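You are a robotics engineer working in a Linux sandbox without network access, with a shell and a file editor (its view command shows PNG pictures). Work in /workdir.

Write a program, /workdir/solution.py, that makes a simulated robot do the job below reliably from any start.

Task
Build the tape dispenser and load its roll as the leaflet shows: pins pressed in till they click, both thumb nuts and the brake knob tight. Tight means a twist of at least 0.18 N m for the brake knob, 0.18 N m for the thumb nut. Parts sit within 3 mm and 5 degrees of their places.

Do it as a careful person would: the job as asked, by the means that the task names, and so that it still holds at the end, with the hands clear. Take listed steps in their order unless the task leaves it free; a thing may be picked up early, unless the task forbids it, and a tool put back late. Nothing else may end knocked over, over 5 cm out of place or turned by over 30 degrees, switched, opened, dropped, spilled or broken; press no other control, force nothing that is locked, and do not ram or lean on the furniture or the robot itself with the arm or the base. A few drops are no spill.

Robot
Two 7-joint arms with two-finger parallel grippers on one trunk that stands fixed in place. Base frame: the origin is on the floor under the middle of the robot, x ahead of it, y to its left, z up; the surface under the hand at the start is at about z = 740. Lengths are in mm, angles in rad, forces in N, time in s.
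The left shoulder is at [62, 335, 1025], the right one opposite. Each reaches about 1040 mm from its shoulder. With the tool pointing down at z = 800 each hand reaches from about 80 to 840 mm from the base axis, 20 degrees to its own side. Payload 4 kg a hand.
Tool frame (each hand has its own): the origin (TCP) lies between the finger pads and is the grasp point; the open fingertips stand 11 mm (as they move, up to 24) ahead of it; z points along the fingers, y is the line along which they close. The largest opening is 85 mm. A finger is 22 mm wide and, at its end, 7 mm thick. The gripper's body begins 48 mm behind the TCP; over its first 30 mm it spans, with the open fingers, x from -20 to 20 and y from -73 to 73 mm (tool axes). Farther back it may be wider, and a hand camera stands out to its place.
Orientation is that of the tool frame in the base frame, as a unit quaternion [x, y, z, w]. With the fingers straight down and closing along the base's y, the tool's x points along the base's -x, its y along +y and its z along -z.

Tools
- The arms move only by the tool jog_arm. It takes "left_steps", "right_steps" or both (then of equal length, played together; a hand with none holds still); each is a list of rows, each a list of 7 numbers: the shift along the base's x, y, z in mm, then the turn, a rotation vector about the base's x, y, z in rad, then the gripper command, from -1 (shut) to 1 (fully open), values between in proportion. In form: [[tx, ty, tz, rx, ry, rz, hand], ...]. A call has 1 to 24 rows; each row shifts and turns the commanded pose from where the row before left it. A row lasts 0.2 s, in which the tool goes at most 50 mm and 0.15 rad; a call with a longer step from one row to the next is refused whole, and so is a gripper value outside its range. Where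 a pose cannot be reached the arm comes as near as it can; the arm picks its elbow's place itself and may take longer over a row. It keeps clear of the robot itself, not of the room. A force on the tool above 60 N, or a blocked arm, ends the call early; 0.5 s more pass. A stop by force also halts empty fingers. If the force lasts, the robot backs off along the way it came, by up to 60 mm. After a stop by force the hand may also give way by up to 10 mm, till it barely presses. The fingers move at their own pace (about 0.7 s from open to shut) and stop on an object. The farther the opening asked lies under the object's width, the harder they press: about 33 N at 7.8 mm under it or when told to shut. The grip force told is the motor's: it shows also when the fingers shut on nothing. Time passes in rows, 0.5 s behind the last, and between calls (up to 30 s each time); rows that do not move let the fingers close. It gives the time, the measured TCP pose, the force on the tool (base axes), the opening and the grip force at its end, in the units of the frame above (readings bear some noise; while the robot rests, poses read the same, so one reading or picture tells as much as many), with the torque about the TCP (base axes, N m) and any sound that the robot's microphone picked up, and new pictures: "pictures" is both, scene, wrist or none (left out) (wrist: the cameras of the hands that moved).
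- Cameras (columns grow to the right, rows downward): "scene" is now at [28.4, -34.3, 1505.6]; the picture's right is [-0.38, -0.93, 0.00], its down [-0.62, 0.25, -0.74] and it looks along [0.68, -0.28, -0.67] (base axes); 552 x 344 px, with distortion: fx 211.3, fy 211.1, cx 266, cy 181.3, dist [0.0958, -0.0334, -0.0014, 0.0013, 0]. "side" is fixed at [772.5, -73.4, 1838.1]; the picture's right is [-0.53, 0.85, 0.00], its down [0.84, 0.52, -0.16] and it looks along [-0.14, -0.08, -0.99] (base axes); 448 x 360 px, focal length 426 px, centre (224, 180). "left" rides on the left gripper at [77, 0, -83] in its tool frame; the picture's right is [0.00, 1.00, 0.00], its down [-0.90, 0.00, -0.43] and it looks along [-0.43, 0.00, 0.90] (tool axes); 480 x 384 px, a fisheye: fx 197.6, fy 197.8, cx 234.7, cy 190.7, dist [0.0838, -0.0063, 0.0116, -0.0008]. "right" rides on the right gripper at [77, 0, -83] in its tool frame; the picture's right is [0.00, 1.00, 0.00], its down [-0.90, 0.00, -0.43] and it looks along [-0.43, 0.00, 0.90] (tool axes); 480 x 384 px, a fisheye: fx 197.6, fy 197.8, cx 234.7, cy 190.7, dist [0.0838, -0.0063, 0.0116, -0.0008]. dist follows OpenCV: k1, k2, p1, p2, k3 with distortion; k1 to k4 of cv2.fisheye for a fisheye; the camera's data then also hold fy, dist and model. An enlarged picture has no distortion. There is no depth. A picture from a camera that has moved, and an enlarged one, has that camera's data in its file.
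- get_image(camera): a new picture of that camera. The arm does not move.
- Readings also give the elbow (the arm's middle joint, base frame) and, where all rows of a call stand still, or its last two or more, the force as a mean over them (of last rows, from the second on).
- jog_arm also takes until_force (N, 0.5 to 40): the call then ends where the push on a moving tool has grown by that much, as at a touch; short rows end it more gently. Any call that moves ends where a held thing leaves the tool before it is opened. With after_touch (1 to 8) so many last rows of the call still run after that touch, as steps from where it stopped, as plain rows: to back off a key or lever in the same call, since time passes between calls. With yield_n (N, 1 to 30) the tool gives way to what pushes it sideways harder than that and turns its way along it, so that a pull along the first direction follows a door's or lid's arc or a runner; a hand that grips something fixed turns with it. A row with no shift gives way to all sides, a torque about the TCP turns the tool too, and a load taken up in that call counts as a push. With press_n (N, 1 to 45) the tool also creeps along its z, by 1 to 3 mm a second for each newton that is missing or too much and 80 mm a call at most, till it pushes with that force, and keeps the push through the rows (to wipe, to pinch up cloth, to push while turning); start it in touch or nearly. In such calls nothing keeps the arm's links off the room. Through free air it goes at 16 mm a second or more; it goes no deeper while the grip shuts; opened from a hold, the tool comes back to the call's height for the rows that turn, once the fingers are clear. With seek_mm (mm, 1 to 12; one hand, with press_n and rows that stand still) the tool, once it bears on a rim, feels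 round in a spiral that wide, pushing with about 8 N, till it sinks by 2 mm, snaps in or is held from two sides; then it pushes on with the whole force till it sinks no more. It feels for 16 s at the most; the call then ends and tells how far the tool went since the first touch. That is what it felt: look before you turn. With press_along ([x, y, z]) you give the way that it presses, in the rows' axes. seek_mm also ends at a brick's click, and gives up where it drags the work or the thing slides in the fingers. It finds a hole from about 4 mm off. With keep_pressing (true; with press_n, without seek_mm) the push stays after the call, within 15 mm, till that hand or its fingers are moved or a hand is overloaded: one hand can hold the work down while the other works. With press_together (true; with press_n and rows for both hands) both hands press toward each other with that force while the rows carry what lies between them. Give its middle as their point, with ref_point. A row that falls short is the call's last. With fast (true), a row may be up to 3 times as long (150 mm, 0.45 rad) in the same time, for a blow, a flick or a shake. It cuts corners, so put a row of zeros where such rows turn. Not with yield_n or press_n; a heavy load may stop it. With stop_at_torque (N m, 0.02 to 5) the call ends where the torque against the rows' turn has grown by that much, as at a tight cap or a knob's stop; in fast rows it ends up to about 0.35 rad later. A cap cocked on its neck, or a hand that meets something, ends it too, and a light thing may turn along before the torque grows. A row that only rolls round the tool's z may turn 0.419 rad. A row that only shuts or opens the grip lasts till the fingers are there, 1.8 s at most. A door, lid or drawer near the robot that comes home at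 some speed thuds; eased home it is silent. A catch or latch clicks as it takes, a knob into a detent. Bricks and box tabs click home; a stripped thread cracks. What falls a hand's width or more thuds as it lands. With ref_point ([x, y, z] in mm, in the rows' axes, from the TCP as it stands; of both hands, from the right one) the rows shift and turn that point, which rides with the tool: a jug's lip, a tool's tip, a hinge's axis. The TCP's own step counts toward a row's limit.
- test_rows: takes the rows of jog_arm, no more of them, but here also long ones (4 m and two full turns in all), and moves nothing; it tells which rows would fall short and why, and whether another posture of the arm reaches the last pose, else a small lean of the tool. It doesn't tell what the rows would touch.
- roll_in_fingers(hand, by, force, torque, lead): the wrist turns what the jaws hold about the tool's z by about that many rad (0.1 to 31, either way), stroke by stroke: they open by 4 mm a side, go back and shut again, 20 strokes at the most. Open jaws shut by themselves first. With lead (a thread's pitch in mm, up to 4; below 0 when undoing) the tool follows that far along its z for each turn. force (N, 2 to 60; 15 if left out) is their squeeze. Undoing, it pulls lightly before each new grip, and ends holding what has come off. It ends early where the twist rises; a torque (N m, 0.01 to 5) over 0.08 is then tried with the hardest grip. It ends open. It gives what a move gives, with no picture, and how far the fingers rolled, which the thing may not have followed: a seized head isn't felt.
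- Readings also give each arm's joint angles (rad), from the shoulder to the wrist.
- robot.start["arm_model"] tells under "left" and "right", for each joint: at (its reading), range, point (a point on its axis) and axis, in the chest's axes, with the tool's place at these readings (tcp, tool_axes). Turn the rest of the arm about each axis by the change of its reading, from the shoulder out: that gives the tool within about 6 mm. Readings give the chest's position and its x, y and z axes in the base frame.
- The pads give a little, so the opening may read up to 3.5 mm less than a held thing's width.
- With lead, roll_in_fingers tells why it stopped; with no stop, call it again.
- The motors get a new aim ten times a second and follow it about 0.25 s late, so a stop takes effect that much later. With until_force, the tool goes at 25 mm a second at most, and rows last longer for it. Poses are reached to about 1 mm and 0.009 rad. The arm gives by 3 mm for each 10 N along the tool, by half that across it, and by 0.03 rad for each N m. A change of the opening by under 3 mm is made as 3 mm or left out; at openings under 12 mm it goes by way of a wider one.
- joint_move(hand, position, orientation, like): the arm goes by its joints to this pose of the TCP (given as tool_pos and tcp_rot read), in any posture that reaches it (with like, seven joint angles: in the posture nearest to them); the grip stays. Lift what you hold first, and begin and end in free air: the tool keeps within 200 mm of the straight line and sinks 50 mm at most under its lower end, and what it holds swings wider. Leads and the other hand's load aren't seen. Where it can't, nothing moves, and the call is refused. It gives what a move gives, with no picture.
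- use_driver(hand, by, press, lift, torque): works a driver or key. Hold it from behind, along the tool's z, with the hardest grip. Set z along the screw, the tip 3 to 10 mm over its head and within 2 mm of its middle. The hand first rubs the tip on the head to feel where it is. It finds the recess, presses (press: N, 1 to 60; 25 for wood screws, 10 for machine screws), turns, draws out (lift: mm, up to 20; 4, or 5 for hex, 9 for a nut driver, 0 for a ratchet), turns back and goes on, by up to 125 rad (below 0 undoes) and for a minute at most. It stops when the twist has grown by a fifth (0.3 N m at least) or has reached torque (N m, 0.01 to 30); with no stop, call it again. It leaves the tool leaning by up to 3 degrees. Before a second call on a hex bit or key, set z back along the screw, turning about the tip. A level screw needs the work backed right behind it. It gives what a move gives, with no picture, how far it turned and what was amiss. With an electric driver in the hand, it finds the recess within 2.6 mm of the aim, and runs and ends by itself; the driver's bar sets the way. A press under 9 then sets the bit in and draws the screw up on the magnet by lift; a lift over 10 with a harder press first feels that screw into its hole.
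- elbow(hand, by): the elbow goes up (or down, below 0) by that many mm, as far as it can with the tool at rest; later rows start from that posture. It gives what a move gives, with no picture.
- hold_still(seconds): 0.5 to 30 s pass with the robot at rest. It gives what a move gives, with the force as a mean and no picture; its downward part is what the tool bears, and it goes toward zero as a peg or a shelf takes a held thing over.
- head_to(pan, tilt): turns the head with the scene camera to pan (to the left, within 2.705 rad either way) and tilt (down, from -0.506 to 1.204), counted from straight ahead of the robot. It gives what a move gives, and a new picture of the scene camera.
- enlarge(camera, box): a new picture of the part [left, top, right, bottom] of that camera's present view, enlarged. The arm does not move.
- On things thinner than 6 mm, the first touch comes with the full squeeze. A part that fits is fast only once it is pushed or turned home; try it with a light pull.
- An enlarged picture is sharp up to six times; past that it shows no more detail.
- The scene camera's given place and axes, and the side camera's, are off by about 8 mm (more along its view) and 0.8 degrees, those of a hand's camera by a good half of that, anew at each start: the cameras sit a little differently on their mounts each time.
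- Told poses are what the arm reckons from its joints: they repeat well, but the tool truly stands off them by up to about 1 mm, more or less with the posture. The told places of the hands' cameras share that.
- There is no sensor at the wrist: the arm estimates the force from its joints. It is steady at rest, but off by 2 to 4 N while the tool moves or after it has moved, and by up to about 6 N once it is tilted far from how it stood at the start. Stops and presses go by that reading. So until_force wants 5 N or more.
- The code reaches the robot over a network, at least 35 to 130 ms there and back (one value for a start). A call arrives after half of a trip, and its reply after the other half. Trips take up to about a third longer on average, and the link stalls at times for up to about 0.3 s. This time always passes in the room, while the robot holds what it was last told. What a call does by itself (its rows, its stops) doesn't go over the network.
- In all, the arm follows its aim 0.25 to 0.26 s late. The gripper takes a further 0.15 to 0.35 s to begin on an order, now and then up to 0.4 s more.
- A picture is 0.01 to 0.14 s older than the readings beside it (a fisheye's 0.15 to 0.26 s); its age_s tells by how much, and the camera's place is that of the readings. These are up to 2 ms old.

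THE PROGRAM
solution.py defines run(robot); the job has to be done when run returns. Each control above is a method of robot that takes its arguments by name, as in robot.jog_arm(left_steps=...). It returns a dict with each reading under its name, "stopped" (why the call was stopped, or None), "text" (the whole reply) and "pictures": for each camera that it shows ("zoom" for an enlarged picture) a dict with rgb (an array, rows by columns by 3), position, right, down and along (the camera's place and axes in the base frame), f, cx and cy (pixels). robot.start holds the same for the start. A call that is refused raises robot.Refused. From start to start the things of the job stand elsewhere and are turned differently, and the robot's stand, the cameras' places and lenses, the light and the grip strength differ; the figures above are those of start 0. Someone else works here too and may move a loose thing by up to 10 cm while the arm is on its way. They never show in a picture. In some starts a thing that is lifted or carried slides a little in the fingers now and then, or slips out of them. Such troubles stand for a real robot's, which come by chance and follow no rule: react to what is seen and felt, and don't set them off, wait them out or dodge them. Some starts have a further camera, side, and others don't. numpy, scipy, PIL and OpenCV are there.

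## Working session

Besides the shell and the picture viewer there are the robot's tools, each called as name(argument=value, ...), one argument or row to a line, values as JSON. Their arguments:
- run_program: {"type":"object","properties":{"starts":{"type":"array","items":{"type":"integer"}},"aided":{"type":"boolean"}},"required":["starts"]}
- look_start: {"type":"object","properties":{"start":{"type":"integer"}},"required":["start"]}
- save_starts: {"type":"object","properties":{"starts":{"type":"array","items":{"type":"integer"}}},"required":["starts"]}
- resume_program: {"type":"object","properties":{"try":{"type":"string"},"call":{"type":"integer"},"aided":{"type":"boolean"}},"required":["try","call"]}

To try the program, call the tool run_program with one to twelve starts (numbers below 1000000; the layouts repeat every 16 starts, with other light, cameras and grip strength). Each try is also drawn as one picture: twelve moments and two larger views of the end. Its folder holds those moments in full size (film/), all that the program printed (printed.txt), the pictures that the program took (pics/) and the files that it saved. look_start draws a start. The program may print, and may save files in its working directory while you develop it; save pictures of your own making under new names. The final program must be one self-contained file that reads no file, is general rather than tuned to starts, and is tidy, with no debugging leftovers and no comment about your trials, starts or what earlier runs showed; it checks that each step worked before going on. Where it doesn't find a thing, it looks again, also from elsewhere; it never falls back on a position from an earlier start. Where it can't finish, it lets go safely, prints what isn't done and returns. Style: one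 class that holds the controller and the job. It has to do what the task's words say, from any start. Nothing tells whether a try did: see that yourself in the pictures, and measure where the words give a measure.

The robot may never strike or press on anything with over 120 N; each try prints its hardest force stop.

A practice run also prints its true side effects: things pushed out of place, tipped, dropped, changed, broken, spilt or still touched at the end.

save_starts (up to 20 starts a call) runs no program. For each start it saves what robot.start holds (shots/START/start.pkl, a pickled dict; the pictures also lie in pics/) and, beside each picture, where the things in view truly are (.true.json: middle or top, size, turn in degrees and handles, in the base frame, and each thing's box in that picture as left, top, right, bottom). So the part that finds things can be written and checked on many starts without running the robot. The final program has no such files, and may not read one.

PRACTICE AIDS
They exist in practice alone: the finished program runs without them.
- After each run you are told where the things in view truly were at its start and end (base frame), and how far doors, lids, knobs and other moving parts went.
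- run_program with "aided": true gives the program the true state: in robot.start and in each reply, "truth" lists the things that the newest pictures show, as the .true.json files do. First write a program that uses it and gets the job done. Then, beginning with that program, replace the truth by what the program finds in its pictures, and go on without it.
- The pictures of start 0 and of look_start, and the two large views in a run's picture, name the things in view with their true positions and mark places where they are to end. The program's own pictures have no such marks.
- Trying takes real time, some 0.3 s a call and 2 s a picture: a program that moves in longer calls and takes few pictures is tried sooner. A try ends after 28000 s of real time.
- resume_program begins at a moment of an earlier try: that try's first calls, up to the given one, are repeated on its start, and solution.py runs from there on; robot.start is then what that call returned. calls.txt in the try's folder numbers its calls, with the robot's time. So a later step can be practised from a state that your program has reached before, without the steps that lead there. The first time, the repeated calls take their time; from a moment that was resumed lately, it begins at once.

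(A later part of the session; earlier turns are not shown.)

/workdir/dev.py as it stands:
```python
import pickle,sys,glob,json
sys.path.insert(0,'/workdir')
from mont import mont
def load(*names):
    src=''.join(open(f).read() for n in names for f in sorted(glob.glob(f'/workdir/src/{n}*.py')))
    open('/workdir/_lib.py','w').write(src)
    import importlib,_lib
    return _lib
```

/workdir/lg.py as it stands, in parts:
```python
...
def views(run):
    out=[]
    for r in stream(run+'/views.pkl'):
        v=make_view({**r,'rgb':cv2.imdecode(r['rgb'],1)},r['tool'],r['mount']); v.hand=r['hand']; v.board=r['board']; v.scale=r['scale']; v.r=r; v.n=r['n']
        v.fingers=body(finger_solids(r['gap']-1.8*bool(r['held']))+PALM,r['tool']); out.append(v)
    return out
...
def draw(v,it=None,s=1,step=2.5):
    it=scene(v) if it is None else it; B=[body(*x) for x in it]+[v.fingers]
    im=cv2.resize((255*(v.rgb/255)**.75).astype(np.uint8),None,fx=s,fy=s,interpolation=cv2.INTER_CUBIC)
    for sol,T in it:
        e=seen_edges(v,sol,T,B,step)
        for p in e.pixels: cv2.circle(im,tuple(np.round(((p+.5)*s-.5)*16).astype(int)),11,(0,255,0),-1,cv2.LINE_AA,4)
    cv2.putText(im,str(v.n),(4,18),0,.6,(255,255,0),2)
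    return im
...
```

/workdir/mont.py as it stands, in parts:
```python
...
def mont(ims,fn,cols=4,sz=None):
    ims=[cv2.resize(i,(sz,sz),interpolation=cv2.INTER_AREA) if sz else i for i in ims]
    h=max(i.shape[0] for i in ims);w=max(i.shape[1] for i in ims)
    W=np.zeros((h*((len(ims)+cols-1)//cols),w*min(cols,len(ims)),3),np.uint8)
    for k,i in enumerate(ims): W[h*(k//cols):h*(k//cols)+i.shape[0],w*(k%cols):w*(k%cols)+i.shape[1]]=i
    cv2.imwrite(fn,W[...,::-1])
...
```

run_program(
  starts=[18,21,24,25,26,28,30,31],
  aided=true,
)

```text
start 18: the program ran to its end; ended at 2391 s after 798 calls; force stops 0; side effects: none; picture: runs/015_start18/film.png
truly, at the start (base frame, mm): brake washer middle [730.0, -145.0, 762.0], turned -90.0 degrees; roll hub middle [504.0, -137.0, 774.0], turned -109.0 degrees; new tape roll middle [558.0, -318.0, 776.0], turned -134.0 degrees; brake collar middle [735.0, -358.0, 758.0], turned 84.0 degrees; pressure roller middle [689.0, 86.0, 774.0], turned -107.0 degrees; guide roller middle [514.0, 157.0, 774.0], turned 62.0 degrees; tape wiper middle [510.0, 385.0, 777.0], turned -90.0 degrees; hand grip middle [759.0, 401.0, 778.0], turned -19.0 degrees; cheek plate middle [602.0, 407.0, 762.0], turned 75.0 degrees; brake knob middle [732.0, -18.0, 761.0], turned 75.0 degrees; axle pin middle [510.0, 255.0, 785.0], turned -90.0 degrees; thumb nut middle [662.0, -272.0, 759.0], turned -34.0 degrees; axle pin middle [510.0, 315.0, 785.0], turned -90.0 degrees; thumb nut middle [770.0, -269.0, 759.0], turned -56.0 degrees; side plate middle [600.0, 55.0, 790.0], turned -90.0 degrees; tape dispenser kit board middle [620.0, 55.0, 756.0], turned -90.0 degrees
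truly, at the end (base frame, mm): brake washer middle [601.0, 4.0, 760.0], turned -60.0 degrees; roll hub middle [601.0, 4.0, 784.0], turned -109.0 degrees; new tape roll middle [600.0, 4.0, 789.0], turned -104.0 degrees; brake collar middle [614.0, -34.0, 819.0], turned 103.0 degrees; pressure roller middle [689.0, 86.0, 774.0], turned -107.0 degrees; guide roller middle [514.0, 157.0, 774.0], turned 62.0 degrees; tape wiper middle [510.0, 385.0, 777.0], turned -90.0 degrees; hand grip middle [759.0, 401.0, 778.0], turned -19.0 degrees; cheek plate middle [602.0, 407.0, 762.0], turned 75.0 degrees; brake knob middle [732.0, -18.0, 761.0], turned 75.0 degrees; axle pin middle [563.0, 85.0, 787.0], turned -105.0 degrees; thumb nut middle [662.0, -272.0, 759.0], turned -34.0 degrees; axle pin middle [510.0, 315.0, 785.0], turned -95.0 degrees; thumb nut middle [770.0, -269.0, 759.0], turned -56.0 degrees
The axle pin: it left the fingers.
The axle pin: it has moved.
The axle pin: it has moved.
The axle pin: the fingers did not get it.
The axle pin: the fingers did not get it.
The axle pin: it has moved.
The axle pin: it has moved.
The axle pin: the fingers did not get it.
The axle pin: the fingers did not get it.
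The axle pin: the fingers did not get it.
The axle pin: it has moved.
The axle pin: it has moved.
STEP FAILED 1
The brake collar: it left the fingers.
The brake collar: it is not where it was seen.
The brake collar: it was not found.
The brake collar: it was not found.
The brake collar: it was not found.
The brake collar: it was not found.
The brake collar: it was not found.
The brake collar: it was not found.
The brake collar: it is not where it was seen.
The brake collar: it was not found.
The brake collar: it was not found.
The brake collar: it was not found.
STEP FAILED 12
The dispenser is built and loaded.

start 21: the program ran to its end; ended at 3864 s after 1662 calls; force stops 0; side effects: none; picture: runs/015_start21/film.png
truly, at the start (base frame, mm): brake washer middle [730.0, -245.0, 762.0], turned -90.0 degrees; roll hub middle [457.0, -174.0, 774.0], turned 146.0 degrees; new tape roll middle [518.0, -428.0, 776.0], turned 171.0 degrees; brake collar middle [632.0, -404.0, 758.0], turned -159.0 degrees; pressure roller middle [590.0, 145.0, 774.0], turned -90.0 degrees; guide roller middle [565.0, 302.0, 774.0], turned 75.0 degrees; tape wiper middle [510.0, 285.0, 777.0], turned -90.0 degrees; hand grip middle [638.0, 363.0, 778.0], turned 90.0 degrees; cheek plate middle [694.0, 224.0, 762.0], turned 87.0 degrees; brake knob middle [680.0, -194.0, 761.0], turned -16.0 degrees; axle pin middle [510.0, 155.0, 785.0], turned -90.0 degrees; thumb nut middle [610.0, -302.0, 759.0], turned 83.0 degrees; axle pin middle [510.0, 215.0, 785.0], turned -90.0 degrees; thumb nut middle [702.0, -426.0, 759.0], turned 175.0 degrees; side plate middle [600.0, -45.0, 790.0], turned -90.0 degrees; tape dispenser kit board middle [620.0, -45.0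, 756.0], turned -90.0 degrees
truly, at the end (base frame, mm): brake washer middle [600.0, -99.0, 764.0], turned 15.0 degrees; roll hub middle [512.0, -267.0, 774.0], turned -23.0 degrees; new tape roll middle [519.0, -428.0, 776.0], turned 171.0 degrees; brake collar middle [633.0, -404.0, 758.0], turned -159.0 degrees; pressure roller middle [590.0, 145.0, 774.0], turned -90.0 degrees; guide roller middle [565.0, 302.0, 774.0], turned 75.0 degrees; tape wiper middle [510.0, 285.0, 777.0], turned -90.0 degrees; hand grip middle [638.0, 363.0, 778.0], turned 90.0 degrees; cheek plate middle [694.0, 225.0, 762.0], turned 87.0 degrees; brake knob middle [681.0, -194.0, 761.0], turned -16.0 degrees; axle pin middle [592.0, -14.0, 790.0], turned -100.0 degrees; thumb nut middle [611.0, -302.0, 759.0], turned 83.0 degrees; axle pin middle [576.0, 74.0, 763.0], turned 129.0 degrees; thumb nut middle [703.0, -425.0, 759.0], turned 175.0 degrees
The axle pin: it left the fingers.
The axle pin: it did not stay on.
The axle pin: it did not stay on.
The axle pin: it did not stay on.
The axle pin: the fingers met something.
The axle pin: the fingers met something.
The axle pin: the fingers met something.
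The axle pin: it did not stay on.
The axle pin: it did not stay on.
The axle pin: the fingers did not get it.
The axle pin: it left the fingers.
The axle pin: it is not where it was seen.
STEP FAILED 1
The brake washer: it left the fingers.
The brake washer: it has shifted too far in the fingers.
The brake washer: it did not stay on.
The roll hub: it left the fingers.
The roll hub: it did not go on.
The roll hub: it did not go on.
The roll hub: it did not go on.
The roll hub: it did not go on.
The roll hub: it did not go on.
The roll hub: it did not go on.
The roll hub: it did not go on.
The roll hub: it did not go on.
The roll hub: it did not go on.
The roll hub: it did not go on.
The roll hub: it did not go on.
STEP FAILED 10
The dispenser is built and loaded.

start 24: the program ran to its end; ended at 1641 s after 612 calls; force stops 0; side effects: none; picture: runs/015_start24/film.png
truly, at the start (base frame, mm): brake washer middle [730.0, -345.0, 762.0], turned -90.0 degrees; roll hub middle [457.0, -210.0, 774.0], turned -85.0 degrees; new tape roll middle [436.0, -361.0, 773.0], turned 8.0 degrees; brake collar middle [554.0, -374.0, 758.0], turned -54.0 degrees; pressure roller middle [602.0, 76.0, 774.0], turned -84.0 degrees; guide roller middle [506.0, 273.0, 774.0], turned -128.0 degrees; tape wiper middle [510.0, 185.0, 777.0], turned -90.0 degrees; hand grip middle [708.0, 243.0, 778.0], turned -124.0 degrees; cheek plate middle [705.0, 85.0, 762.0], turned -90.0 degrees; brake knob middle [750.0, -251.0, 761.0], turned 151.0 degrees; axle pin middle [510.0, 55.0, 785.0], turned -90.0 degrees; thumb nut middle [711.0, -574.0, 759.0], turned 46.0 degrees; axle pin middle [510.0, 115.0, 785.0], turned -90.0 degrees; thumb nut middle [622.0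, -451.0, 759.0], turned 13.0 degrees; side plate middle [600.0, -145.0, 790.0], turned -90.0 degrees; tape dispenser kit board middle [620.0, -145.0, 756.0], turned -90.0 degrees
truly, at the end (base frame, mm): brake washer middle [601.0, -196.0, 760.0], turned -75.0 degrees; roll hub middle [600.0, -196.0, 784.0], turned -86.0 degrees; new tape roll middle [601.0, -197.0, 789.0], turned 21.0 degrees; brake collar middle [600.0, -196.0, 812.0], turned -39.0 degrees; pressure roller middle [563.0, -66.0, 786.0], turned -99.0 degrees; guide roller middle [563.0, -114.0, 786.0], turned -174.0 degrees; tape wiper middle [600.0, -45.0, 783.0], turned -90.0 degrees; hand grip middle [637.0, -91.0, 784.0], turned 90.0 degrees; cheek plate middle [599.0, -87.0, 820.0], turned -90.0 degrees; brake knob middle [600.0, -197.0, 827.0], turned 147.0 degrees; axle pin middle [563.0, -115.0, 787.0], turned -105.0 degrees; thumb nut middle [637.0, -119.0, 822.0], turned 42.0 degrees; axle pin middle [563.0, -67.0, 787.0], turned -106.0 degrees; thumb nut middle [637.0, -65.0, 822.0], turned 46.0 degrees; tape strip middle [689.0, 710.0, 837.0], its own corners [[667.0, 697.0, 864.0], [688.0, 685.0, 864.0], [710.0, 722.0, 809.0], [689.0, 734.0, 809.0]], 73% lying open
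The hand grip: it left the fingers.
The cheek plate: it has moved.
The cheek plate: it is not where it was seen.
The thumb nut: it left the fingers.
The brake knob: it left the fingers.
The dispenser is built and loaded.

start 25: the program ran to its end; ended at 1536 s after 798 calls; force stops 0; side effects: none; picture: runs/015_start25/film.png
truly, at the start (base frame, mm): brake washer middle [730.0, -245.0, 762.0], turned -90.0 degrees; roll hub middle [513.0, -236.0, 774.0], turned 10.0 degrees; new tape roll middle [477.0, -398.0, 776.0], turned -7.0 degrees; brake collar middle [569.0, -328.0, 758.0], turned -164.0 degrees; pressure roller middle [748.0, -47.0, 774.0], turned 4.0 degrees; guide roller middle [766.0, 225.0, 774.0], turned -159.0 degrees; tape wiper middle [510.0, 285.0, 777.0], turned -90.0 degrees; hand grip middle [593.0, 409.0, 773.0], turned 142.0 degrees; cheek plate middle [675.0, 211.0, 762.0], turned 89.0 degrees; brake knob middle [605.0, -196.0, 761.0], turned 28.0 degrees; axle pin middle [510.0, 155.0, 785.0], turned -90.0 degrees; thumb nut middle [769.0, -487.0, 751.0], turned -155.0 degrees; axle pin middle [510.0, 215.0, 785.0], turned -90.0 degrees; thumb nut middle [683.0, -459.0, 759.0], turned -134.0 degrees; side plate middle [600.0, -45.0, 790.0], turned -90.0 degrees; tape dispenser kit board middle [620.0, -45.0, 756.0], turned -90.0 degrees
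truly, at the end (base frame, mm): brake washer middle [600.0, -97.0, 760.0], turned -60.0 degrees; roll hub middle [600.0, -96.0, 784.0], turned 23.0 degrees; new tape roll middle [600.0, -96.0, 789.0], turned 24.0 degrees; brake collar middle [600.0, -96.0, 812.0], turned -134.0 degrees; pressure roller middle [563.0, 34.0, 786.0], turned -90.0 degrees; guide roller middle [563.0, -14.0, 786.0], turned 171.0 degrees; tape wiper middle [545.0, 192.0, 777.0], turned -90.0 degrees; hand grip middle [637.0, 8.0, 784.0], turned 89.0 degrees; cheek plate middle [675.0, 211.0, 762.0], turned 89.0 degrees; brake knob middle [600.0, -96.0, 827.0], turned -15.0 degrees; axle pin middle [563.0, -14.0, 787.0], turned -106.0 degrees; thumb nut middle [769.0, -486.0, 751.0], turned -155.0 degrees; axle pin middle [563.0, 34.0, 787.0], turned -105.0 degrees; thumb nut middle [683.0, -459.0, 759.0], turned -134.0 degrees
The pressure roller: it has moved.
The pressure roller: it is not where it was seen.
The pressure roller: it left the fingers.
The tape wiper: it left the fingers.
The tape wiper: it is not where it was seen.
The tape wiper: it is not where it was seen.
The tape wiper: it was not found.
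The tape wiper: it is not where it was seen.
The tape wiper: it is not where it was seen.
The tape wiper: it is not where it was seen.
The tape wiper: it is not where it was seen.
The tape wiper: it is not where it was seen.
The tape wiper: it is not where it was seen.
The tape wiper: it is not where it was seen.
The tape wiper: it is not where it was seen.
STEP FAILED 5
The roll hub: it left the fingers.
The dispenser is built and loaded.

start 26: the program ran to its end; ended at 1802 s after 679 calls; force stops 0; side effects: none; picture: runs/015_start26/film.png
truly, at the start (base frame, mm): brake washer middle [780.0, -245.0, 762.0], turned -90.0 degrees; roll hub middle [509.0, -228.0, 774.0], turned 23.0 degrees; new tape roll middle [669.0, -304.0, 776.0], turned -59.0 degrees; brake collar middle [590.0, -462.0, 758.0], turned -72.0 degrees; pressure roller middle [656.0, 96.0, 774.0], turned -25.0 degrees; guide roller middle [819.0, 279.0, 774.0], turned -79.0 degrees; tape wiper middle [560.0, 285.0, 777.0], turned -90.0 degrees; hand grip middle [492.0, 201.0, 775.0], turned 38.0 degrees; cheek plate middle [733.0, 260.0, 762.0], turned -168.0 degrees; brake knob middle [804.0, -143.0, 761.0], turned 80.0 degrees; axle pin middle [560.0, 155.0, 785.0], turned -90.0 degrees; thumb nut middle [751.0, -464.0, 759.0], turned 1.0 degrees; axle pin middle [560.0, 215.0, 785.0], turned -90.0 degrees; thumb nut middle [770.0, -362.0, 759.0], turned 167.0 degrees; side plate middle [650.0, -45.0, 790.0], turned -90.0 degrees; tape dispenser kit board middle [670.0, -45.0, 756.0], turned -90.0 degrees
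truly, at the end (base frame, mm): brake washer middle [650.0, -96.0, 760.0], turned -90.0 degrees; roll hub middle [650.0, -96.0, 784.0], turned 23.0 degrees; new tape roll middle [650.0, -96.0, 789.0], turned -45.0 degrees; brake collar middle [649.0, -97.0, 812.0], turned -43.0 degrees; pressure roller middle [613.0, 33.0, 786.0], turned -63.0 degrees; guide roller middle [612.0, -14.0, 786.0], turned -137.0 degrees; tape wiper middle [650.0, 55.0, 783.0], turned -90.0 degrees; hand grip middle [687.0, 8.0, 784.0], turned 90.0 degrees; cheek plate middle [649.0, 13.0, 820.0], turned -91.0 degrees; brake knob middle [650.0, -96.0, 827.0], turned 64.0 degrees; axle pin middle [612.0, -14.0, 787.0], turned -106.0 degrees; thumb nut middle [686.0, -19.0, 822.0], turned -12.0 degrees; axle pin middle [612.0, 34.0, 787.0], turned -105.0 degrees; thumb nut middle [686.0, 35.0, 822.0], turned 172.0 degrees
The pressure roller: the fingers did not get it.
The pressure roller: it is not where it was seen.
The pressure roller: it left the fingers.
The thumb nut: it left the fingers.
The thumb nut: it left the fingers.
The brake washer: it left the fingers.
The dispenser is built and loaded.

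start 28: the program ran to its end; ended at 1250 s after 486 calls; force stops 0; side effects: none; picture: runs/015_start28/film.png
truly, at the start (base frame, mm): brake washer middle [730.0, -195.0, 762.0], turned -90.0 degrees; roll hub middle [484.0, -183.0, 774.0], turned -177.0 degrees; new tape roll middle [599.0, -333.0, 776.0], turned -53.0 degrees; brake collar middle [553.0, -438.0, 751.0], turned -2.0 degrees; pressure roller middle [722.0, 9.0, 774.0], turned -42.0 degrees; guide roller middle [485.0, 163.0, 774.0], turned 146.0 degrees; tape wiper middle [510.0, 335.0, 777.0], turned -90.0 degrees; hand grip middle [622.0, 460.0, 773.0], turned 129.0 degrees; cheek plate middle [664.0, 308.0, 762.0], turned 68.0 degrees; brake knob middle [708.0, -78.0, 761.0], turned 153.0 degrees; axle pin middle [510.0, 205.0, 785.0], turned -90.0 degrees; thumb nut middle [469.0, -376.0, 759.0], turned 174.0 degrees; axle pin middle [510.0, 265.0, 785.0], turned -90.0 degrees; thumb nut middle [447.0, -263.0, 752.0], turned -29.0 degrees; side plate middle [600.0, 5.0, 790.0], turned -90.0 degrees; tape dispenser kit board middle [620.0, 5.0, 756.0], turned -90.0 degrees
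truly, at the end (base frame, mm): brake washer middle [600.0, -47.0, 760.0], turned -42.0 degrees; roll hub middle [600.0, -47.0, 784.0], turned -162.0 degrees; new tape roll middle [600.0, -48.0, 789.0], turned -22.0 degrees; brake collar middle [600.0, -48.0, 812.0], turned 178.0 degrees; pressure roller middle [722.0, 9.0, 774.0], turned -42.0 degrees; guide roller middle [485.0, 163.0, 774.0], turned 146.0 degrees; tape wiper middle [510.0, 335.0, 777.0], turned -90.0 degrees; hand grip middle [622.0, 460.0, 773.0], turned 129.0 degrees; cheek plate middle [664.0, 308.0, 762.0], turned 68.0 degrees; brake knob middle [600.0, -47.0, 827.0], turned 146.0 degrees; axle pin middle [524.0, 158.0, 785.0], turned -94.0 degrees; thumb nut middle [469.0, -376.0, 759.0], turned 174.0 degrees; axle pin middle [510.0, 265.0, 785.0], turned -90.0 degrees; thumb nut middle [447.0, -263.0, 752.0], turned -29.0 degrees
The axle pin: it left the fingers.
The axle pin: the fingers did not get it.
The axle pin: the fingers did not get it.
The axle pin: the fingers did not get it.
The axle pin: the fingers did not get it.
The axle pin: the fingers did not get it.
The axle pin: the fingers did not get it.
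The axle pin: it has moved.
The axle pin: it has moved.
The axle pin: it has moved.
The axle pin: the fingers did not get it.
The axle pin: the fingers did not get it.
STEP FAILED 0
The brake washer: it left the fingers.
The brake collar: it has moved.
The brake collar: it is not where it was seen.
The brake knob: it left the fingers.
The dispenser is built and loaded.

start 30: the program ran to its end; ended at 1206 s after 438 calls; force stops 1, the hardest at 60 N; side effects: none; picture: runs/015_start30/film.png
truly, at the start (base frame, mm): brake washer middle [730.0, -295.0, 762.0], turned -90.0 degrees; roll hub middle [464.0, -124.0, 774.0], turned -106.0 degrees; new tape roll middle [626.0, -544.0, 773.0], turned -25.0 degrees; brake collar middle [756.0, -493.0, 758.0], turned 116.0 degrees; pressure roller middle [666.0, 49.0, 774.0], turned 28.0 degrees; guide roller middle [482.0, 309.0, 774.0], turned 147.0 degrees; tape wiper middle [510.0, 235.0, 777.0], turned -90.0 degrees; hand grip middle [650.0, 309.0, 778.0], turned 44.0 degrees; cheek plate middle [711.0, 177.0, 762.0], turned 169.0 degrees; brake knob middle [697.0, -23.0, 761.0], turned 33.0 degrees; axle pin middle [510.0, 105.0, 785.0], turned -90.0 degrees; thumb nut middle [566.0, -445.0, 759.0], turned -174.0 degrees; axle pin middle [510.0, 165.0, 785.0], turned -90.0 degrees; thumb nut middle [628.0, -355.0, 759.0], turned 59.0 degrees; side plate middle [600.0, -95.0, 790.0], turned -90.0 degrees; tape dispenser kit board middle [620.0, -95.0, 756.0], turned -90.0 degrees
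truly, at the end (base frame, mm): brake washer middle [600.0, -147.0, 760.0], turned -55.0 degrees; roll hub middle [600.0, -147.0, 784.0], turned -121.0 degrees; new tape roll middle [600.0, -147.0, 789.0], turned 78.0 degrees; brake collar middle [600.0, -147.0, 812.0], turned 150.0 degrees; pressure roller middle [666.0, 49.0, 774.0], turned 28.0 degrees; guide roller middle [482.0, 309.0, 774.0], turned 147.0 degrees; tape wiper middle [510.0, 235.0, 777.0], turned -90.0 degrees; hand grip middle [650.0, 309.0, 778.0], turned 44.0 degrees; cheek plate middle [711.0, 177.0, 762.0], turned 169.0 degrees; brake knob middle [600.0, -147.0, 827.0], turned 3.0 degrees; axle pin middle [510.0, 105.0, 785.0], turned -89.0 degrees; thumb nut middle [566.0, -445.0, 759.0], turned -174.0 degrees; axle pin middle [510.0, 166.0, 785.0], turned -82.0 degrees; thumb nut middle [628.0, -355.0, 759.0], turned 59.0 degrees
The axle pin: it left the fingers.
The axle pin: the fingers met something.
The axle pin: the fingers met something.
The axle pin: the arm did not get to a pose.
The axle pin: the arm did not get to a pose.
The axle pin: the arm did not get to a pose.
The axle pin: the fingers met something.
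The axle pin: the fingers met something.
The axle pin: the arm did not get to a pose.
The axle pin: the fingers met something.
The axle pin: the arm did not get to a pose.
The axle pin: the arm did not get to a pose.
STEP FAILED 0
The brake washer: it left the fingers.
The dispenser is built and loaded.

start 31: the program ran to its end; ended at 1509 s after 549 calls; force stops 0; side effects: none; picture: runs/015_start31/film.png
truly, at the start (base frame, mm): brake washer middle [780.0, -195.0, 762.0], turned -90.0 degrees; roll hub middle [514.0, -92.0, 774.0], turned 91.0 degrees; new tape roll middle [589.0, -379.0, 776.0], turned 92.0 degrees; brake collar middle [700.0, -310.0, 758.0], turned 38.0 degrees; pressure roller middle [743.0, 145.0, 774.0], turned -54.0 degrees; guide roller middle [546.0, 58.0, 774.0], turned 55.0 degrees; tape wiper middle [560.0, 335.0, 777.0], turned -90.0 degrees; hand grip middle [584.0, 417.0, 778.0], turned -162.0 degrees; cheek plate middle [721.0, 265.0, 762.0], turned -178.0 degrees; brake knob middle [674.0, 148.0, 761.0], turned -170.0 degrees; axle pin middle [560.0, 205.0, 785.0], turned -90.0 degrees; thumb nut middle [634.0, -285.0, 759.0], turned -94.0 degrees; axle pin middle [560.0, 265.0, 785.0], turned -90.0 degrees; thumb nut middle [771.0, -393.0, 759.0], turned -176.0 degrees; side plate middle [650.0, 5.0, 790.0], turned -90.0 degrees; tape dispenser kit board middle [670.0, 5.0, 756.0], turned -90.0 degrees
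truly, at the end (base frame, mm): brake washer middle [650.0, -47.0, 760.0], turned -60.0 degrees; roll hub middle [649.0, -47.0, 784.0], turned 91.0 degrees; new tape roll middle [650.0, -47.0, 789.0], turned 123.0 degrees; brake collar middle [649.0, -46.0, 812.0], turned 68.0 degrees; pressure roller middle [613.0, 84.0, 786.0], turned -69.0 degrees; guide roller middle [612.0, 36.0, 786.0], turned 55.0 degrees; tape wiper middle [618.0, 105.0, 777.0], turned -90.0 degrees; hand grip middle [687.0, 58.0, 784.0], turned 89.0 degrees; cheek plate middle [649.0, 63.0, 820.0], turned -90.0 degrees; brake knob middle [650.0, -47.0, 827.0], turned -149.0 degrees; axle pin middle [612.0, 36.0, 787.0], turned -106.0 degrees; thumb nut middle [687.0, 85.0, 822.0], turned -77.0 degrees; axle pin middle [613.0, 84.0, 787.0], turned -106.0 degrees; thumb nut middle [686.0, 31.0, 822.0], turned -161.0 degrees
The tape wiper: it left the fingers.
The dispenser is built and loaded.
```

```bash
cd /workdir; for s in 31 25; do echo "#### $s"; awk '/== step 5/,/== step 6/' runs/015_start$s/notes.txt | grep -v glide | cut -c1-200 | head -32; done; echo "### 30"; awk '/== step 0/,/== step 1/' runs/015_start30/notes.txt | cut -c1-260 | sed -n '9,48p'
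```

```text
#### 31
== step 5 tape wiper call 216 t=354.4 cpu=100 mem=275
stored tape wiper [-0.26  0.13 -0.42  0.01 -0.01  0.  ] 0.77
  move left True 0.04 0.0 [ 0.    0.   56.38] 0.63
  hover [ 0.25 -0.26 -0.02 -0.    0.   -0.  ] 0.94
  shut 4.0 4 [-0.33 -0.   -0.01 -0.    0.    0.  ]
  ! FIXTURE DROP 29 36 [ 1.3  97.94 83.86]
  !! it left the fingers 235
  sits [ 0.13 -0.27 -0.07 -0.24  0.01 -0.47] 0.81
  sits [ 0.16 -0.17 -0.2  -0.24  0.01 -0.44] 0.8
== step 6 cheek plate call 240 t=395.8 cpu=109 mem=275
#### 25
== step 5 tape wiper call 272 t=472.4 cpu=122 mem=283
stored tape wiper [ 1.    0.44 -0.49  0.01  0.    0.  ] 0.75
  move left True 0.05 0.0 [ 0.    0.   56.38] 0.44
  hover [ 0.    0.06  0.01 -0.   -0.    0.  ] 0.95
  shut 4.0 4 [ 0.47  0.   -0.01  0.   -0.   -0.  ]
  ! FIXTURE DROP 14 36 [-53.68 237.07  83.42]
  !! it left the fingers 291
inspected tape wiper [-1.25 -2.97 -4.22] 0.31 90.0
  !! it is not where it was seen 312
inspected tape wiper [ -1.61 -15.84 -11.52] 0.22 90.0
  !! it is not where it was seen 343
  !! it was not found 384
inspected tape wiper [-0.72 -2.58 -3.1 ] 0.3 90.0
  !! it is not where it was seen 405
inspected tape wiper [-14.75 -44.41   8.98] 0.43 88.39
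  !! it is not where it was seen 436
inspected tape wiper [-13.84 -55.18  -2.56] 0.26 93.63
  !! it is not where it was seen 467
inspected tape wiper [  9.15 -61.34  -3.61] 0.2 90.0
  !! it is not where it was seen 498
inspected tape wiper [-29.97   9.13 -11.12] 0.25 90.0
  !! it is not where it was seen 528
inspected tape wiper [31.7  -8.55 -4.52] 0.27 90.0
  !! it is not where it was seen 550
inspected tape wiper [-14.38 -53.75  -4.59] 0.22 90.0
  !! it is not where it was seen 581
inspected tape wiper [  0.76  13.53 -12.46] 0.26 90.0
  !! it is not where it was seen 611
  !!! STEP FAILED 5
== step 6 cheek plate call 612 t=1012.7 cpu=263 mem=283
### 30
  shut 8.1 8 [-0.55  0.    0.13  0.    0.    0.  ]
  ! FIXTURE DROP 0 27 [-89.15 200.28  44.67]
  !! it left the fingers 71
inspected axle pin [-0.4  -0.48  1.55] 0.56 90.0
  move left True 5.72 45.0 [-20.84   0.    59.03] 45.0
  hover [ 0.29  0.12 -0.03 -0.    0.   -0.  ] 0.53
  [92] jog_arm t=211.2 stopped in row 4 (left hand): the force on the tool changed by as much as was asked; the commanded pose now lies on the row's line, as far along as the tool got
   glide 8.0 [  1.36  -5.72   6.67 -11.2  -35.83 -10.86] [-1.7, -2.4, 0.0]
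  !! the fingers met something 92
inspected axle pin [ 0.05  2.9  -0.56] 0.55 90.0
  move left True 6.91 45.0 [-20.84   0.    59.03] 45.0
  hover [ 0.34  0.11 -0.19 -0.    0.   -0.  ] 0.61
  [108] jog_arm t=255.8 stopped in row 4 (left hand): the force on the tool changed by as much as was asked; the commanded pose now lies on the row's line, as far along as the tool got
   glide 8.0 [ -0.73  -8.94   6.44  -6.45 -26.04 -15.7 ] [-1.3, -0.6, -3.2]
  !! the fingers met something 108
inspected axle pin [-0.18  0.94  0.32] 0.57 90.0
  move left True 6.07 45.0 [-20.84   0.    59.03] 45.0
  !! the arm did not get to a pose 123
inspected axle pin [ 0.14 -0.    0.17] 0.59 90.0
  move left True 5.77 45.0 [-20.84   0.    59.03] 45.0
  !! the arm did not get to a pose 138
inspected axle pin [-0.07 -0.15  0.05] 0.6 90.0
  move left True 5.74 45.0 [-20.84   0.    59.03] 45.0
  !! the arm did not get to a pose 153
inspected axle pin [ 0.17  0.46 -0.2 ] 0.58 90.0
  move left True 6.05 45.0 [-20.84   0.    59.03] 45.0
  hover [-0.55 -0.09 -0.18  0.   -0.    0.  ] 0.66
  [169] jog_arm t=428.7 stopped in row 4 (left hand): the force on the tool changed by as much as was asked; the commanded pose now lies on the row's line, as far along as the tool got
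   glide 8.0 [ -0.95  -7.09   6.21  -9.05 -25.05 -14.63] [0.5, -0.9, -3.3]
  !! the fingers met something 169
inspected axle pin [-0.13 -0.25  0.39] 0.6 90.0
  move left True 5.62 45.0 [-20.84   0.    59.03] 45.0
  hover [ 0.36 -0.08 -0.21 -0.   -0.   -0.  ] 0.58
  [185] jog_arm t=471.4 stopped in row 4 (left hand): the force on the tool changed by as much as was asked; the commanded pose now lies on the row's line, as far along as the tool got
   glide 8.0 [ -1.3   -6.91   5.4   -8.08 -31.61 -15.57] [-1.7, -1.7, -0.8]
  !! the fingers met something 185
inspected axle pin [-0.09 -0.22 -0.2 ] 0.6 90.0
  move left True 5.75 45.0 [-20.84   0.    59.03] 45.0
  !! the arm did not get to a pose 200
inspected axle pin [ 0.27  0.02 -0.24] 0.55 90.0
```

```bash
cd /workdir && cat > t_show.py <<'E'
from lg import *
out=[]
for a in sys.argv[2:]:
    s,ns=a.split(':'); V=views(f'runs/{sys.argv[1]}_start{s}'); 
    for n in map(int,ns.split(',')):
        v=min(V,key=lambda v:abs(v.n-n)); out.append(draw(v,step=3.5))
mont(out,'pics/a.png',4)
E
OMP_NUM_THREADS=1 python t_show.py 015 31:237,239 25:295,312 30:75,84,89 28:75,84,89 18:118,124
```

```text
(no output)
```

View /workdir/pics/a.png

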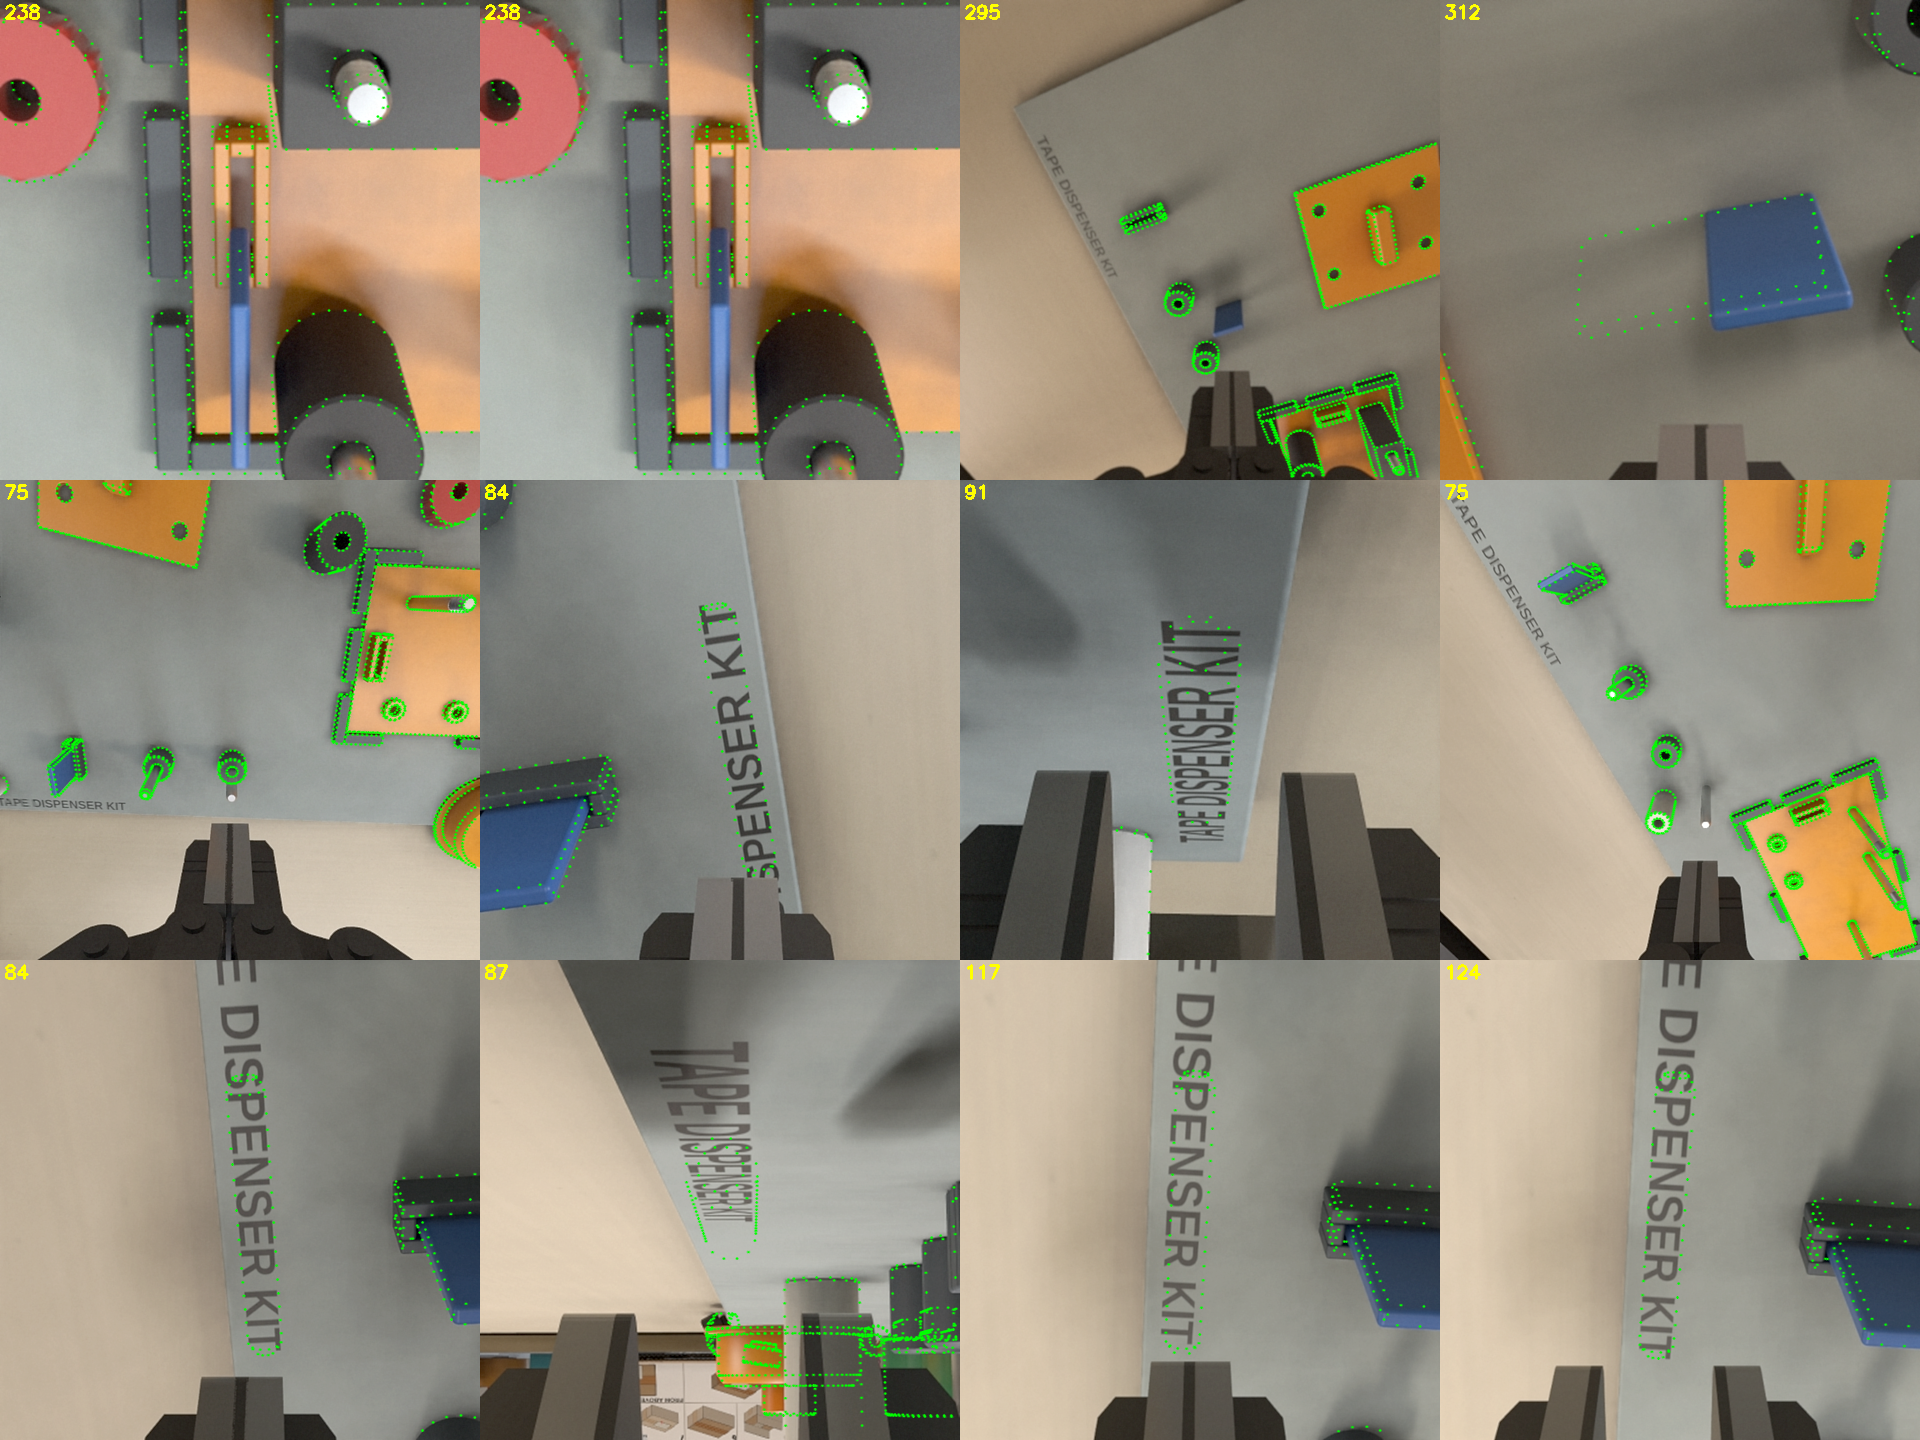

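```bash
cd /workdir && awk '/== step 1 /,/== step 2/' runs/015_start21/notes.txt | cut -c1-210 | sed -n '8,100p' | grep -v "glide [0-9][0-9]"; awk '/== step 9 /,/== step 10/' runs/015_start21/notes.txt | cut -c1-210 | grep -v "glide [0-9][0-9]" | sed -n '6,60p'
```

```text
   glide 0 [-0.29 -0.57 -0.15  4.59 -0.02  3.18] [-1.1, -0.4, -1.3]
  shut 7.7 8 [-0.13  0.    0.15  0.   -0.   -0.  ]
  ! FIXTURE DROP 22 28 [-37.3   77.4   70.94]
  !! it left the fingers 141
  sits [-0.32 -0.11  6.22  0.57 -0.23  0.  ] 0.9
  sits [ 0.12 -0.32  6.88  0.51 -0.27  0.  ] 0.89
inspected axle pin [ 8.46 -6.2   0.59] 0.56 9.01
  move left True 0.05 0.0 [ 0.    0.   67.97] 9.01
  hover [-0.11  0.19  0.01  0.   -0.    0.  ] 0.72
   glide 3 [ 0.48  0.04  0.22 -3.45  1.23  1.71] [-0.5, -0.6, -0.7]
   glide 0 [ 0.47  0.48 -0.11 -3.45  1.23  1.71] [-0.3, -0.9, -0.7]
  shut 7.7 8 [ 0.14 -0.    0.14 -0.    0.   -0.  ]
  in hand [-0.13  0.29 -0.02 -0.22 -0.15 -0.  ] 0.7
  plate [-0.95 -0.51 -0.52 -0.    0.01 -0.13] 0.32
   glide 6 [0.26 0.03 2.41 4.15 1.35 3.51] [-1.1, -0.2, 2.8]
   glide 2 [ 2.06 -0.91  6.41  5.03 -3.04  3.51] [-1.9, 0.8, 10.8]
  lowered [ 9.76 -5.32  4.52 -0.48 -1.26  0.31] [3.7, -2.4, 21.0]
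  in hand [-5.79  0.02  1.56  0.01 -6.49  0.  ] 0.61
  [176] jog_arm t=323.6 the left tool went since the first touch: [-3.6, -5.7, -8.3] | stopped in row 2 (left hand): it sank and bears again, or is held from two sides; the commanded pose is now the measured on
   push 7.62 [-2.6, 0.0, 2.5]
   push 7.02 [-2.6, 0.0, 4.9]
   push 6.62 [-2.2, -0.9, 6.5]
   push 6.22 [-0.8, -1.5, 8.4]
   push 5.42 [-0.7, -1.6, 9.1]
   push 4.42 [0.9, -2.9, 10.7]
   push 3.12 [1.3, -3.1, 11.5]
   push 2.32 [1.9, -3.8, 11.5]
   push -4.88 [-0.1, -2.0, 6.4]
  in hand [-6.18 -0.31  3.24  0.05 -6.81  0.  ] 0.6
  [188] jog_arm t=340.3 the left tool went since the first touch: [1.1, -1.3, -6.7] | stopped in row 2 (left hand): it sank and bears again, or is held from two sides; the commanded pose is now the measured one
   push -14.98 [-1.9, -0.5, 1.9]
  in hand [-6.65  0.08 -2.14  0.09 -6.76  0.03] 0.76
   push 12.61 [-1.1, -0.7, -0.8]
   push 10.81 [-0.6, -1.1, -0.6]
   push 8.81 [0.4, -1.5, -0.9]
   push 6.61 [0.0, -0.8, -0.3]
   push 4.91 [-0.7, -0.6, -0.3]
   push 3.11 [-0.6, -1.0, -0.2]
   push 0.71 [-0.8, -0.7, 0.1]
   push -1.09 [-0.8, -0.5, -0.1]
   push 13.21 [-2.2, -0.5, -1.3]
   push 11.01 [-2.0, -0.8, -1.0]
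   push 9.11 [-2.0, -0.9, -0.7]
   push 6.81 [-1.9, -0.6, -0.2]
   push 4.61 [-1.6, -0.9, -0.8]
   push 3.61 [-1.6, -0.5, -0.8]
   push 1.31 [-0.9, -0.4, -0.2]
   push -0.99 [-1.1, -1.0, -0.8]
  sits [ 0.07 -0.07 -0.62  0.03  0.01 -0.  ] 0.32
  sits [ 0.09 -0.03 -0.7   0.06  0.01 -0.  ] 0.26
  !! it did not stay on 227
  sits [ 0.13  0.24  0.03  0.05 -0.03  0.  ] 0.16
  sits [ 0.2  -0.11 -1.34 -0.    0.08 -0.  ] 0.24
inspected axle pin [ 0.88  2.79 -0.57] 0.54 81.36
  move left True 2.31 30.0 [12.7  0.  63.5] 51.36
  hover [-0.15 -0.37 -0.01 -0.    0.   -0.01] 0.68
   glide 3 [-1.76  1.28  2.25  3.67 -2.69  4.61] [-6.8, 1.3, 2.0]
   glide 0 [-0.32  1.27  3.12 -0.16 -8.33  5.68] [-9.2, 3.5, 8.2]
  shut 7.7 8 [ 1.95 -0.   -2.56  0.    0.01 -0.  ]
  in hand [ 5.66 -0.52  1.63  0.2   6.89 -0.05] 0.71
  in hand [-0.02 -0.08 -0.22  0.03  0.03 -0.01] 0.82
  plate [ 1.07  0.36  0.15 -0.    0.   -0.54] 0.44
   glide 6 [-0.36 -0.68 -0.04  2.31  2.13  6.29] [-0.7, -0.8, 0.7]
   glide 2 [-0.08  0.1  -0.67  0.49  0.32 -1.74] [-0.8, -1.7, 0.2]
  lowered [-0.07  0.11  1.35  0.38  0.02 -0.1 ] [-2.4, -0.7, 9.7]
  in hand [ 5.78 -0.   -5.1  -0.01  6.91  0.01] 0.84
  [272] jog_arm t=503.3 the left tool went since the first touch: [-0.5, 2.3, -2.5]
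   glide 0 [ 0.83  0.   -3.76  3.09 -0.49 -7.62] [0.8, -1.2, -3.3]
  in hand [-0.11 -0.06 -0.3   0.06 -0.03 -0.06] 0.84
  in hand [ 5.94  0.47 -2.65 -0.18  7.71  0.11] 0.84
  in hand [ 0.11  0.12 -0.04 -0.07  0.08  0.08] 0.85
  plate [ 1.09  0.63 -0.16  0.01  0.    0.41] 0.42
   glide 6 [-0.37 -0.2  -0.33  2.83 -0.66 -3.45] [0.0, 0.1, -1.2]
   glide 2 [-0.14 -0.22  3.77  4.87 -4.75 -0.85] [-1.4, 0.8, 3.6]
  [287] jog_arm t=527.3 stopped in row 9 (left hand): the force on the tool changed by as much as was asked; the commanded pose now lies on the row's line, as far along as the tool got
  lowered [-0.28 -0.79  5.08  0.38 -0.24 -0.  ] [-1.1, -0.2, -1.7]
  in hand [ 0.37  0.1  -1.11 -0.06  0.43  0.06] 0.83
  [290] jog_arm t=547.5 the left tool went since the first touch: [-2.9, -1.3, -18.4] | stopped in row 2 (left hand): it sank and bears again, or is held from two sides; the commanded pose is now the measured o
   push -5.76 [-0.7, 0.6, 2.9]
  in hand [  4.88  -0.35 -10.49   0.15   7.17  -0.2 ] 0.82
  [294] jog_arm t=558.8 the left tool went since the first touch: [-2.2, 1.9, -5.3] | stopped in row 2 (left hand): it sank and bears again, or is held from two sides; the commanded pose is now the measured one
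   push -8.04 [-0.5, 1.0, 3.1]
   glide 3 [ 0.12 -0.19  0.22  0.36  0.03 -0.  ] [0.0, -1.5, 0.6]
   glide 0 [ 0.32 -0.09 -0.08  0.36  0.03 -0.  ] [-0.1, -1.2, 0.5]
  shut 34.1 34 [ 0.32  0.    0.08  0.   -0.    0.  ]
  [780] jog_arm t=1596.4 stopped in row 13 (right hand): the held thing left the tool; the commanded pose is now the measured one
  ! FIXTURE DROP 30 31 [ -0.11 -52.48 108.83]
  !! it left the fingers 783
  sits [ 0.22 -0.53  0.78  0.   -0.   -0.  ] 0.15
  sits [-0.05  0.07  0.26  0.    0.    0.  ] 0.09
inspected brake washer [ 0.72 -0.26  5.4 ] 0.7 18.68
  move right True 5.12 7.5 [-10.79   0.    22.65] 14.36
  hover [ 0.85  0.29 -0.1   0.   -0.    0.  ] 0.91
   glide 8.58 [-0.32  0.83 -0.14  2.16 -0.79  2.77] [-1.6, -1.0, -0.8]
   glide 3 [-0.1   0.42 -0.33  2.16 -0.79  2.77] [-1.8, -1.0, -1.0]
   glide 0 [-0.56  0.12  0.48  2.16 -0.79  2.77] [-1.5, -1.4, -1.0]
  shut 32.8 34 [-0.37 -0.   -0.54  0.    0.   -0.  ]
  in hand [ 0.01 -0.13  0.4   0.05  0.11 -0.02] 0.86
  plate [-0.32 -0.56  0.36  0.    0.    0.32] 0.11
   glide 6 [ 0.4   0.62  1.65  0.2  -7.2  -3.91] [-4.2, -1.4, 1.7]
   glide 2 [ 0.5   0.45  1.95  2.25 -6.64 -5.71] [-3.7, -2.3, 5.3]
  lowered [ 0.1  -0.53 -8.73  0.11  0.09 -0.2 ] [-0.8, -1.2, -0.8]
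   glide 6 [-0.71  0.58  2.47  1.81  1.52 -1.59] [-0.8, -0.3, 3.0]
  [824] jog_arm t=1710.9 stopped in row 5 (right hand): the force on the tool changed by as much as was asked; the commanded pose now lies on the row's line, as far along as the tool got
  lowered [-0.37  0.8   7.74  0.2  -0.24 -0.21] [0.1, -0.7, -0.8]
  in hand [-3.02  0.13 -5.98 -0.01 -0.11  0.01] 0.37
  [827] jog_arm t=1731.2 the right tool went since the first touch: [-7.8, 1.0, -5.4]
  lowered [-7.99  0.09  1.66 -1.71 -0.3   0.26] [-5.3, -2.1, 15.5]
  in hand [ 0.99  0.23 -1.13 -0.1   7.59  0.04] 0.62
  [831] jog_arm t=1752.8 the right tool went since the first touch: [-2.2, -2.2, 0.0]
  [832] jog_arm t=1755.0 stopped in row 8 (right hand): the force on the tool changed by as much as was asked; the commanded pose now lies on the row's line, as far along as the tool got
  lowered [-9.    0.13  3.82  1.91 -7.05  3.68] [-1.0, -0.8, 0.2]
  in hand [ 0.57 -0.16 -2.76 -0.12  8.59 -0.03] 0.86
   glide 0 [ 0.4  -0.2   0.02  0.    0.    0.  ] [-1.4, -0.8, -1.7]
  in hand [-0.17 -0.    0.43 -0.27  0.88  0.03] 0.86
  in hand [-0.07  0.03  0.13 -0.25  0.08  0.04] 0.86
  plate [ 0.1  -1.37  0.2   0.    0.    0.16] 0.14
   glide 6 [ 0.34  0.    1.99 -2.08 -2.96 -0.28] [-1.2, -1.2, 6.1]
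   glide 2 [ 0.83  0.43  1.11 -1.02 -6.8  -0.21] [0.1, -1.4, 8.2]
  lowered [ 0.37  0.06 -4.79  0.02 -0.25 -0.02] [-1.9, -1.2, 7.3]
   glide 6 [ 0.05  0.18  4.77 -3.18  1.05  0.18] [-3.0, -0.7, 9.6]
  [849] jog_arm t=1781.2 stopped in row 10 (right hand): the force on the tool changed by as much as was asked; the commanded pose now lies on the row's line, as far along as the tool got
  lowered [ 2.26  1.96  6.15  0.03 -0.72 -0.01] [-0.5, -0.2, 0.7]
  in hand [ 0.53 -0.05 -9.88  0.01  7.1  -0.01] 0.35
  [852] jog_arm t=1794.5 the right tool went since the first touch: [0.6, -1.6, 0.0] | stopped in row 2 (right hand): it sank and bears again, or is held from two sides; the commanded pose is now the measured o
  [853] jog_arm t=1796.5 stopped in row 7 (right hand): the force on the tool changed by as much as was asked; the commanded pose now lies on the row's line, as far along as the tool got
  lowered [ 4.19  0.07  5.7   0.82 -0.79 -3.51] [-1.6, -2.7, 1.6]
  in hand [ 0.59  0.09 -9.73  0.01  6.93  0.02] 0.37
  [856] jog_arm t=1817.0 the right tool went since the first touch: [2.7, 0.6, -0.3]
  [857] jog_arm t=1819.1 stopped in row 8 (right hand): the force on the tool changed by as much as was asked; the commanded pose now lies on the row's line, as far along as the tool got
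  lowered [ 7.74  0.28  5.13  0.64 -1.25 -7.  ] [-0.7, -1.9, 1.6]
  in hand [ 0.56 -0.23 -9.56  0.02  6.77 -0.06] 0.43
   glide 0 [ 0.3  -0.2  -0.87  0.    0.    0.  ] [-3.1, -1.3, -0.1]
  in hand [ 0.63 -0.27 -9.3  -0.02  6.91 -0.06] 0.48
  !! it has shifted too far in the fingers 863
   glide 0 [0.3 0.  0.1 0.  0.  0. ] [-1.1, -1.8, 0.2]
  in hand [ 0.08 -0.04 -2.53 -0.15  6.07  0.05] 0.69
```

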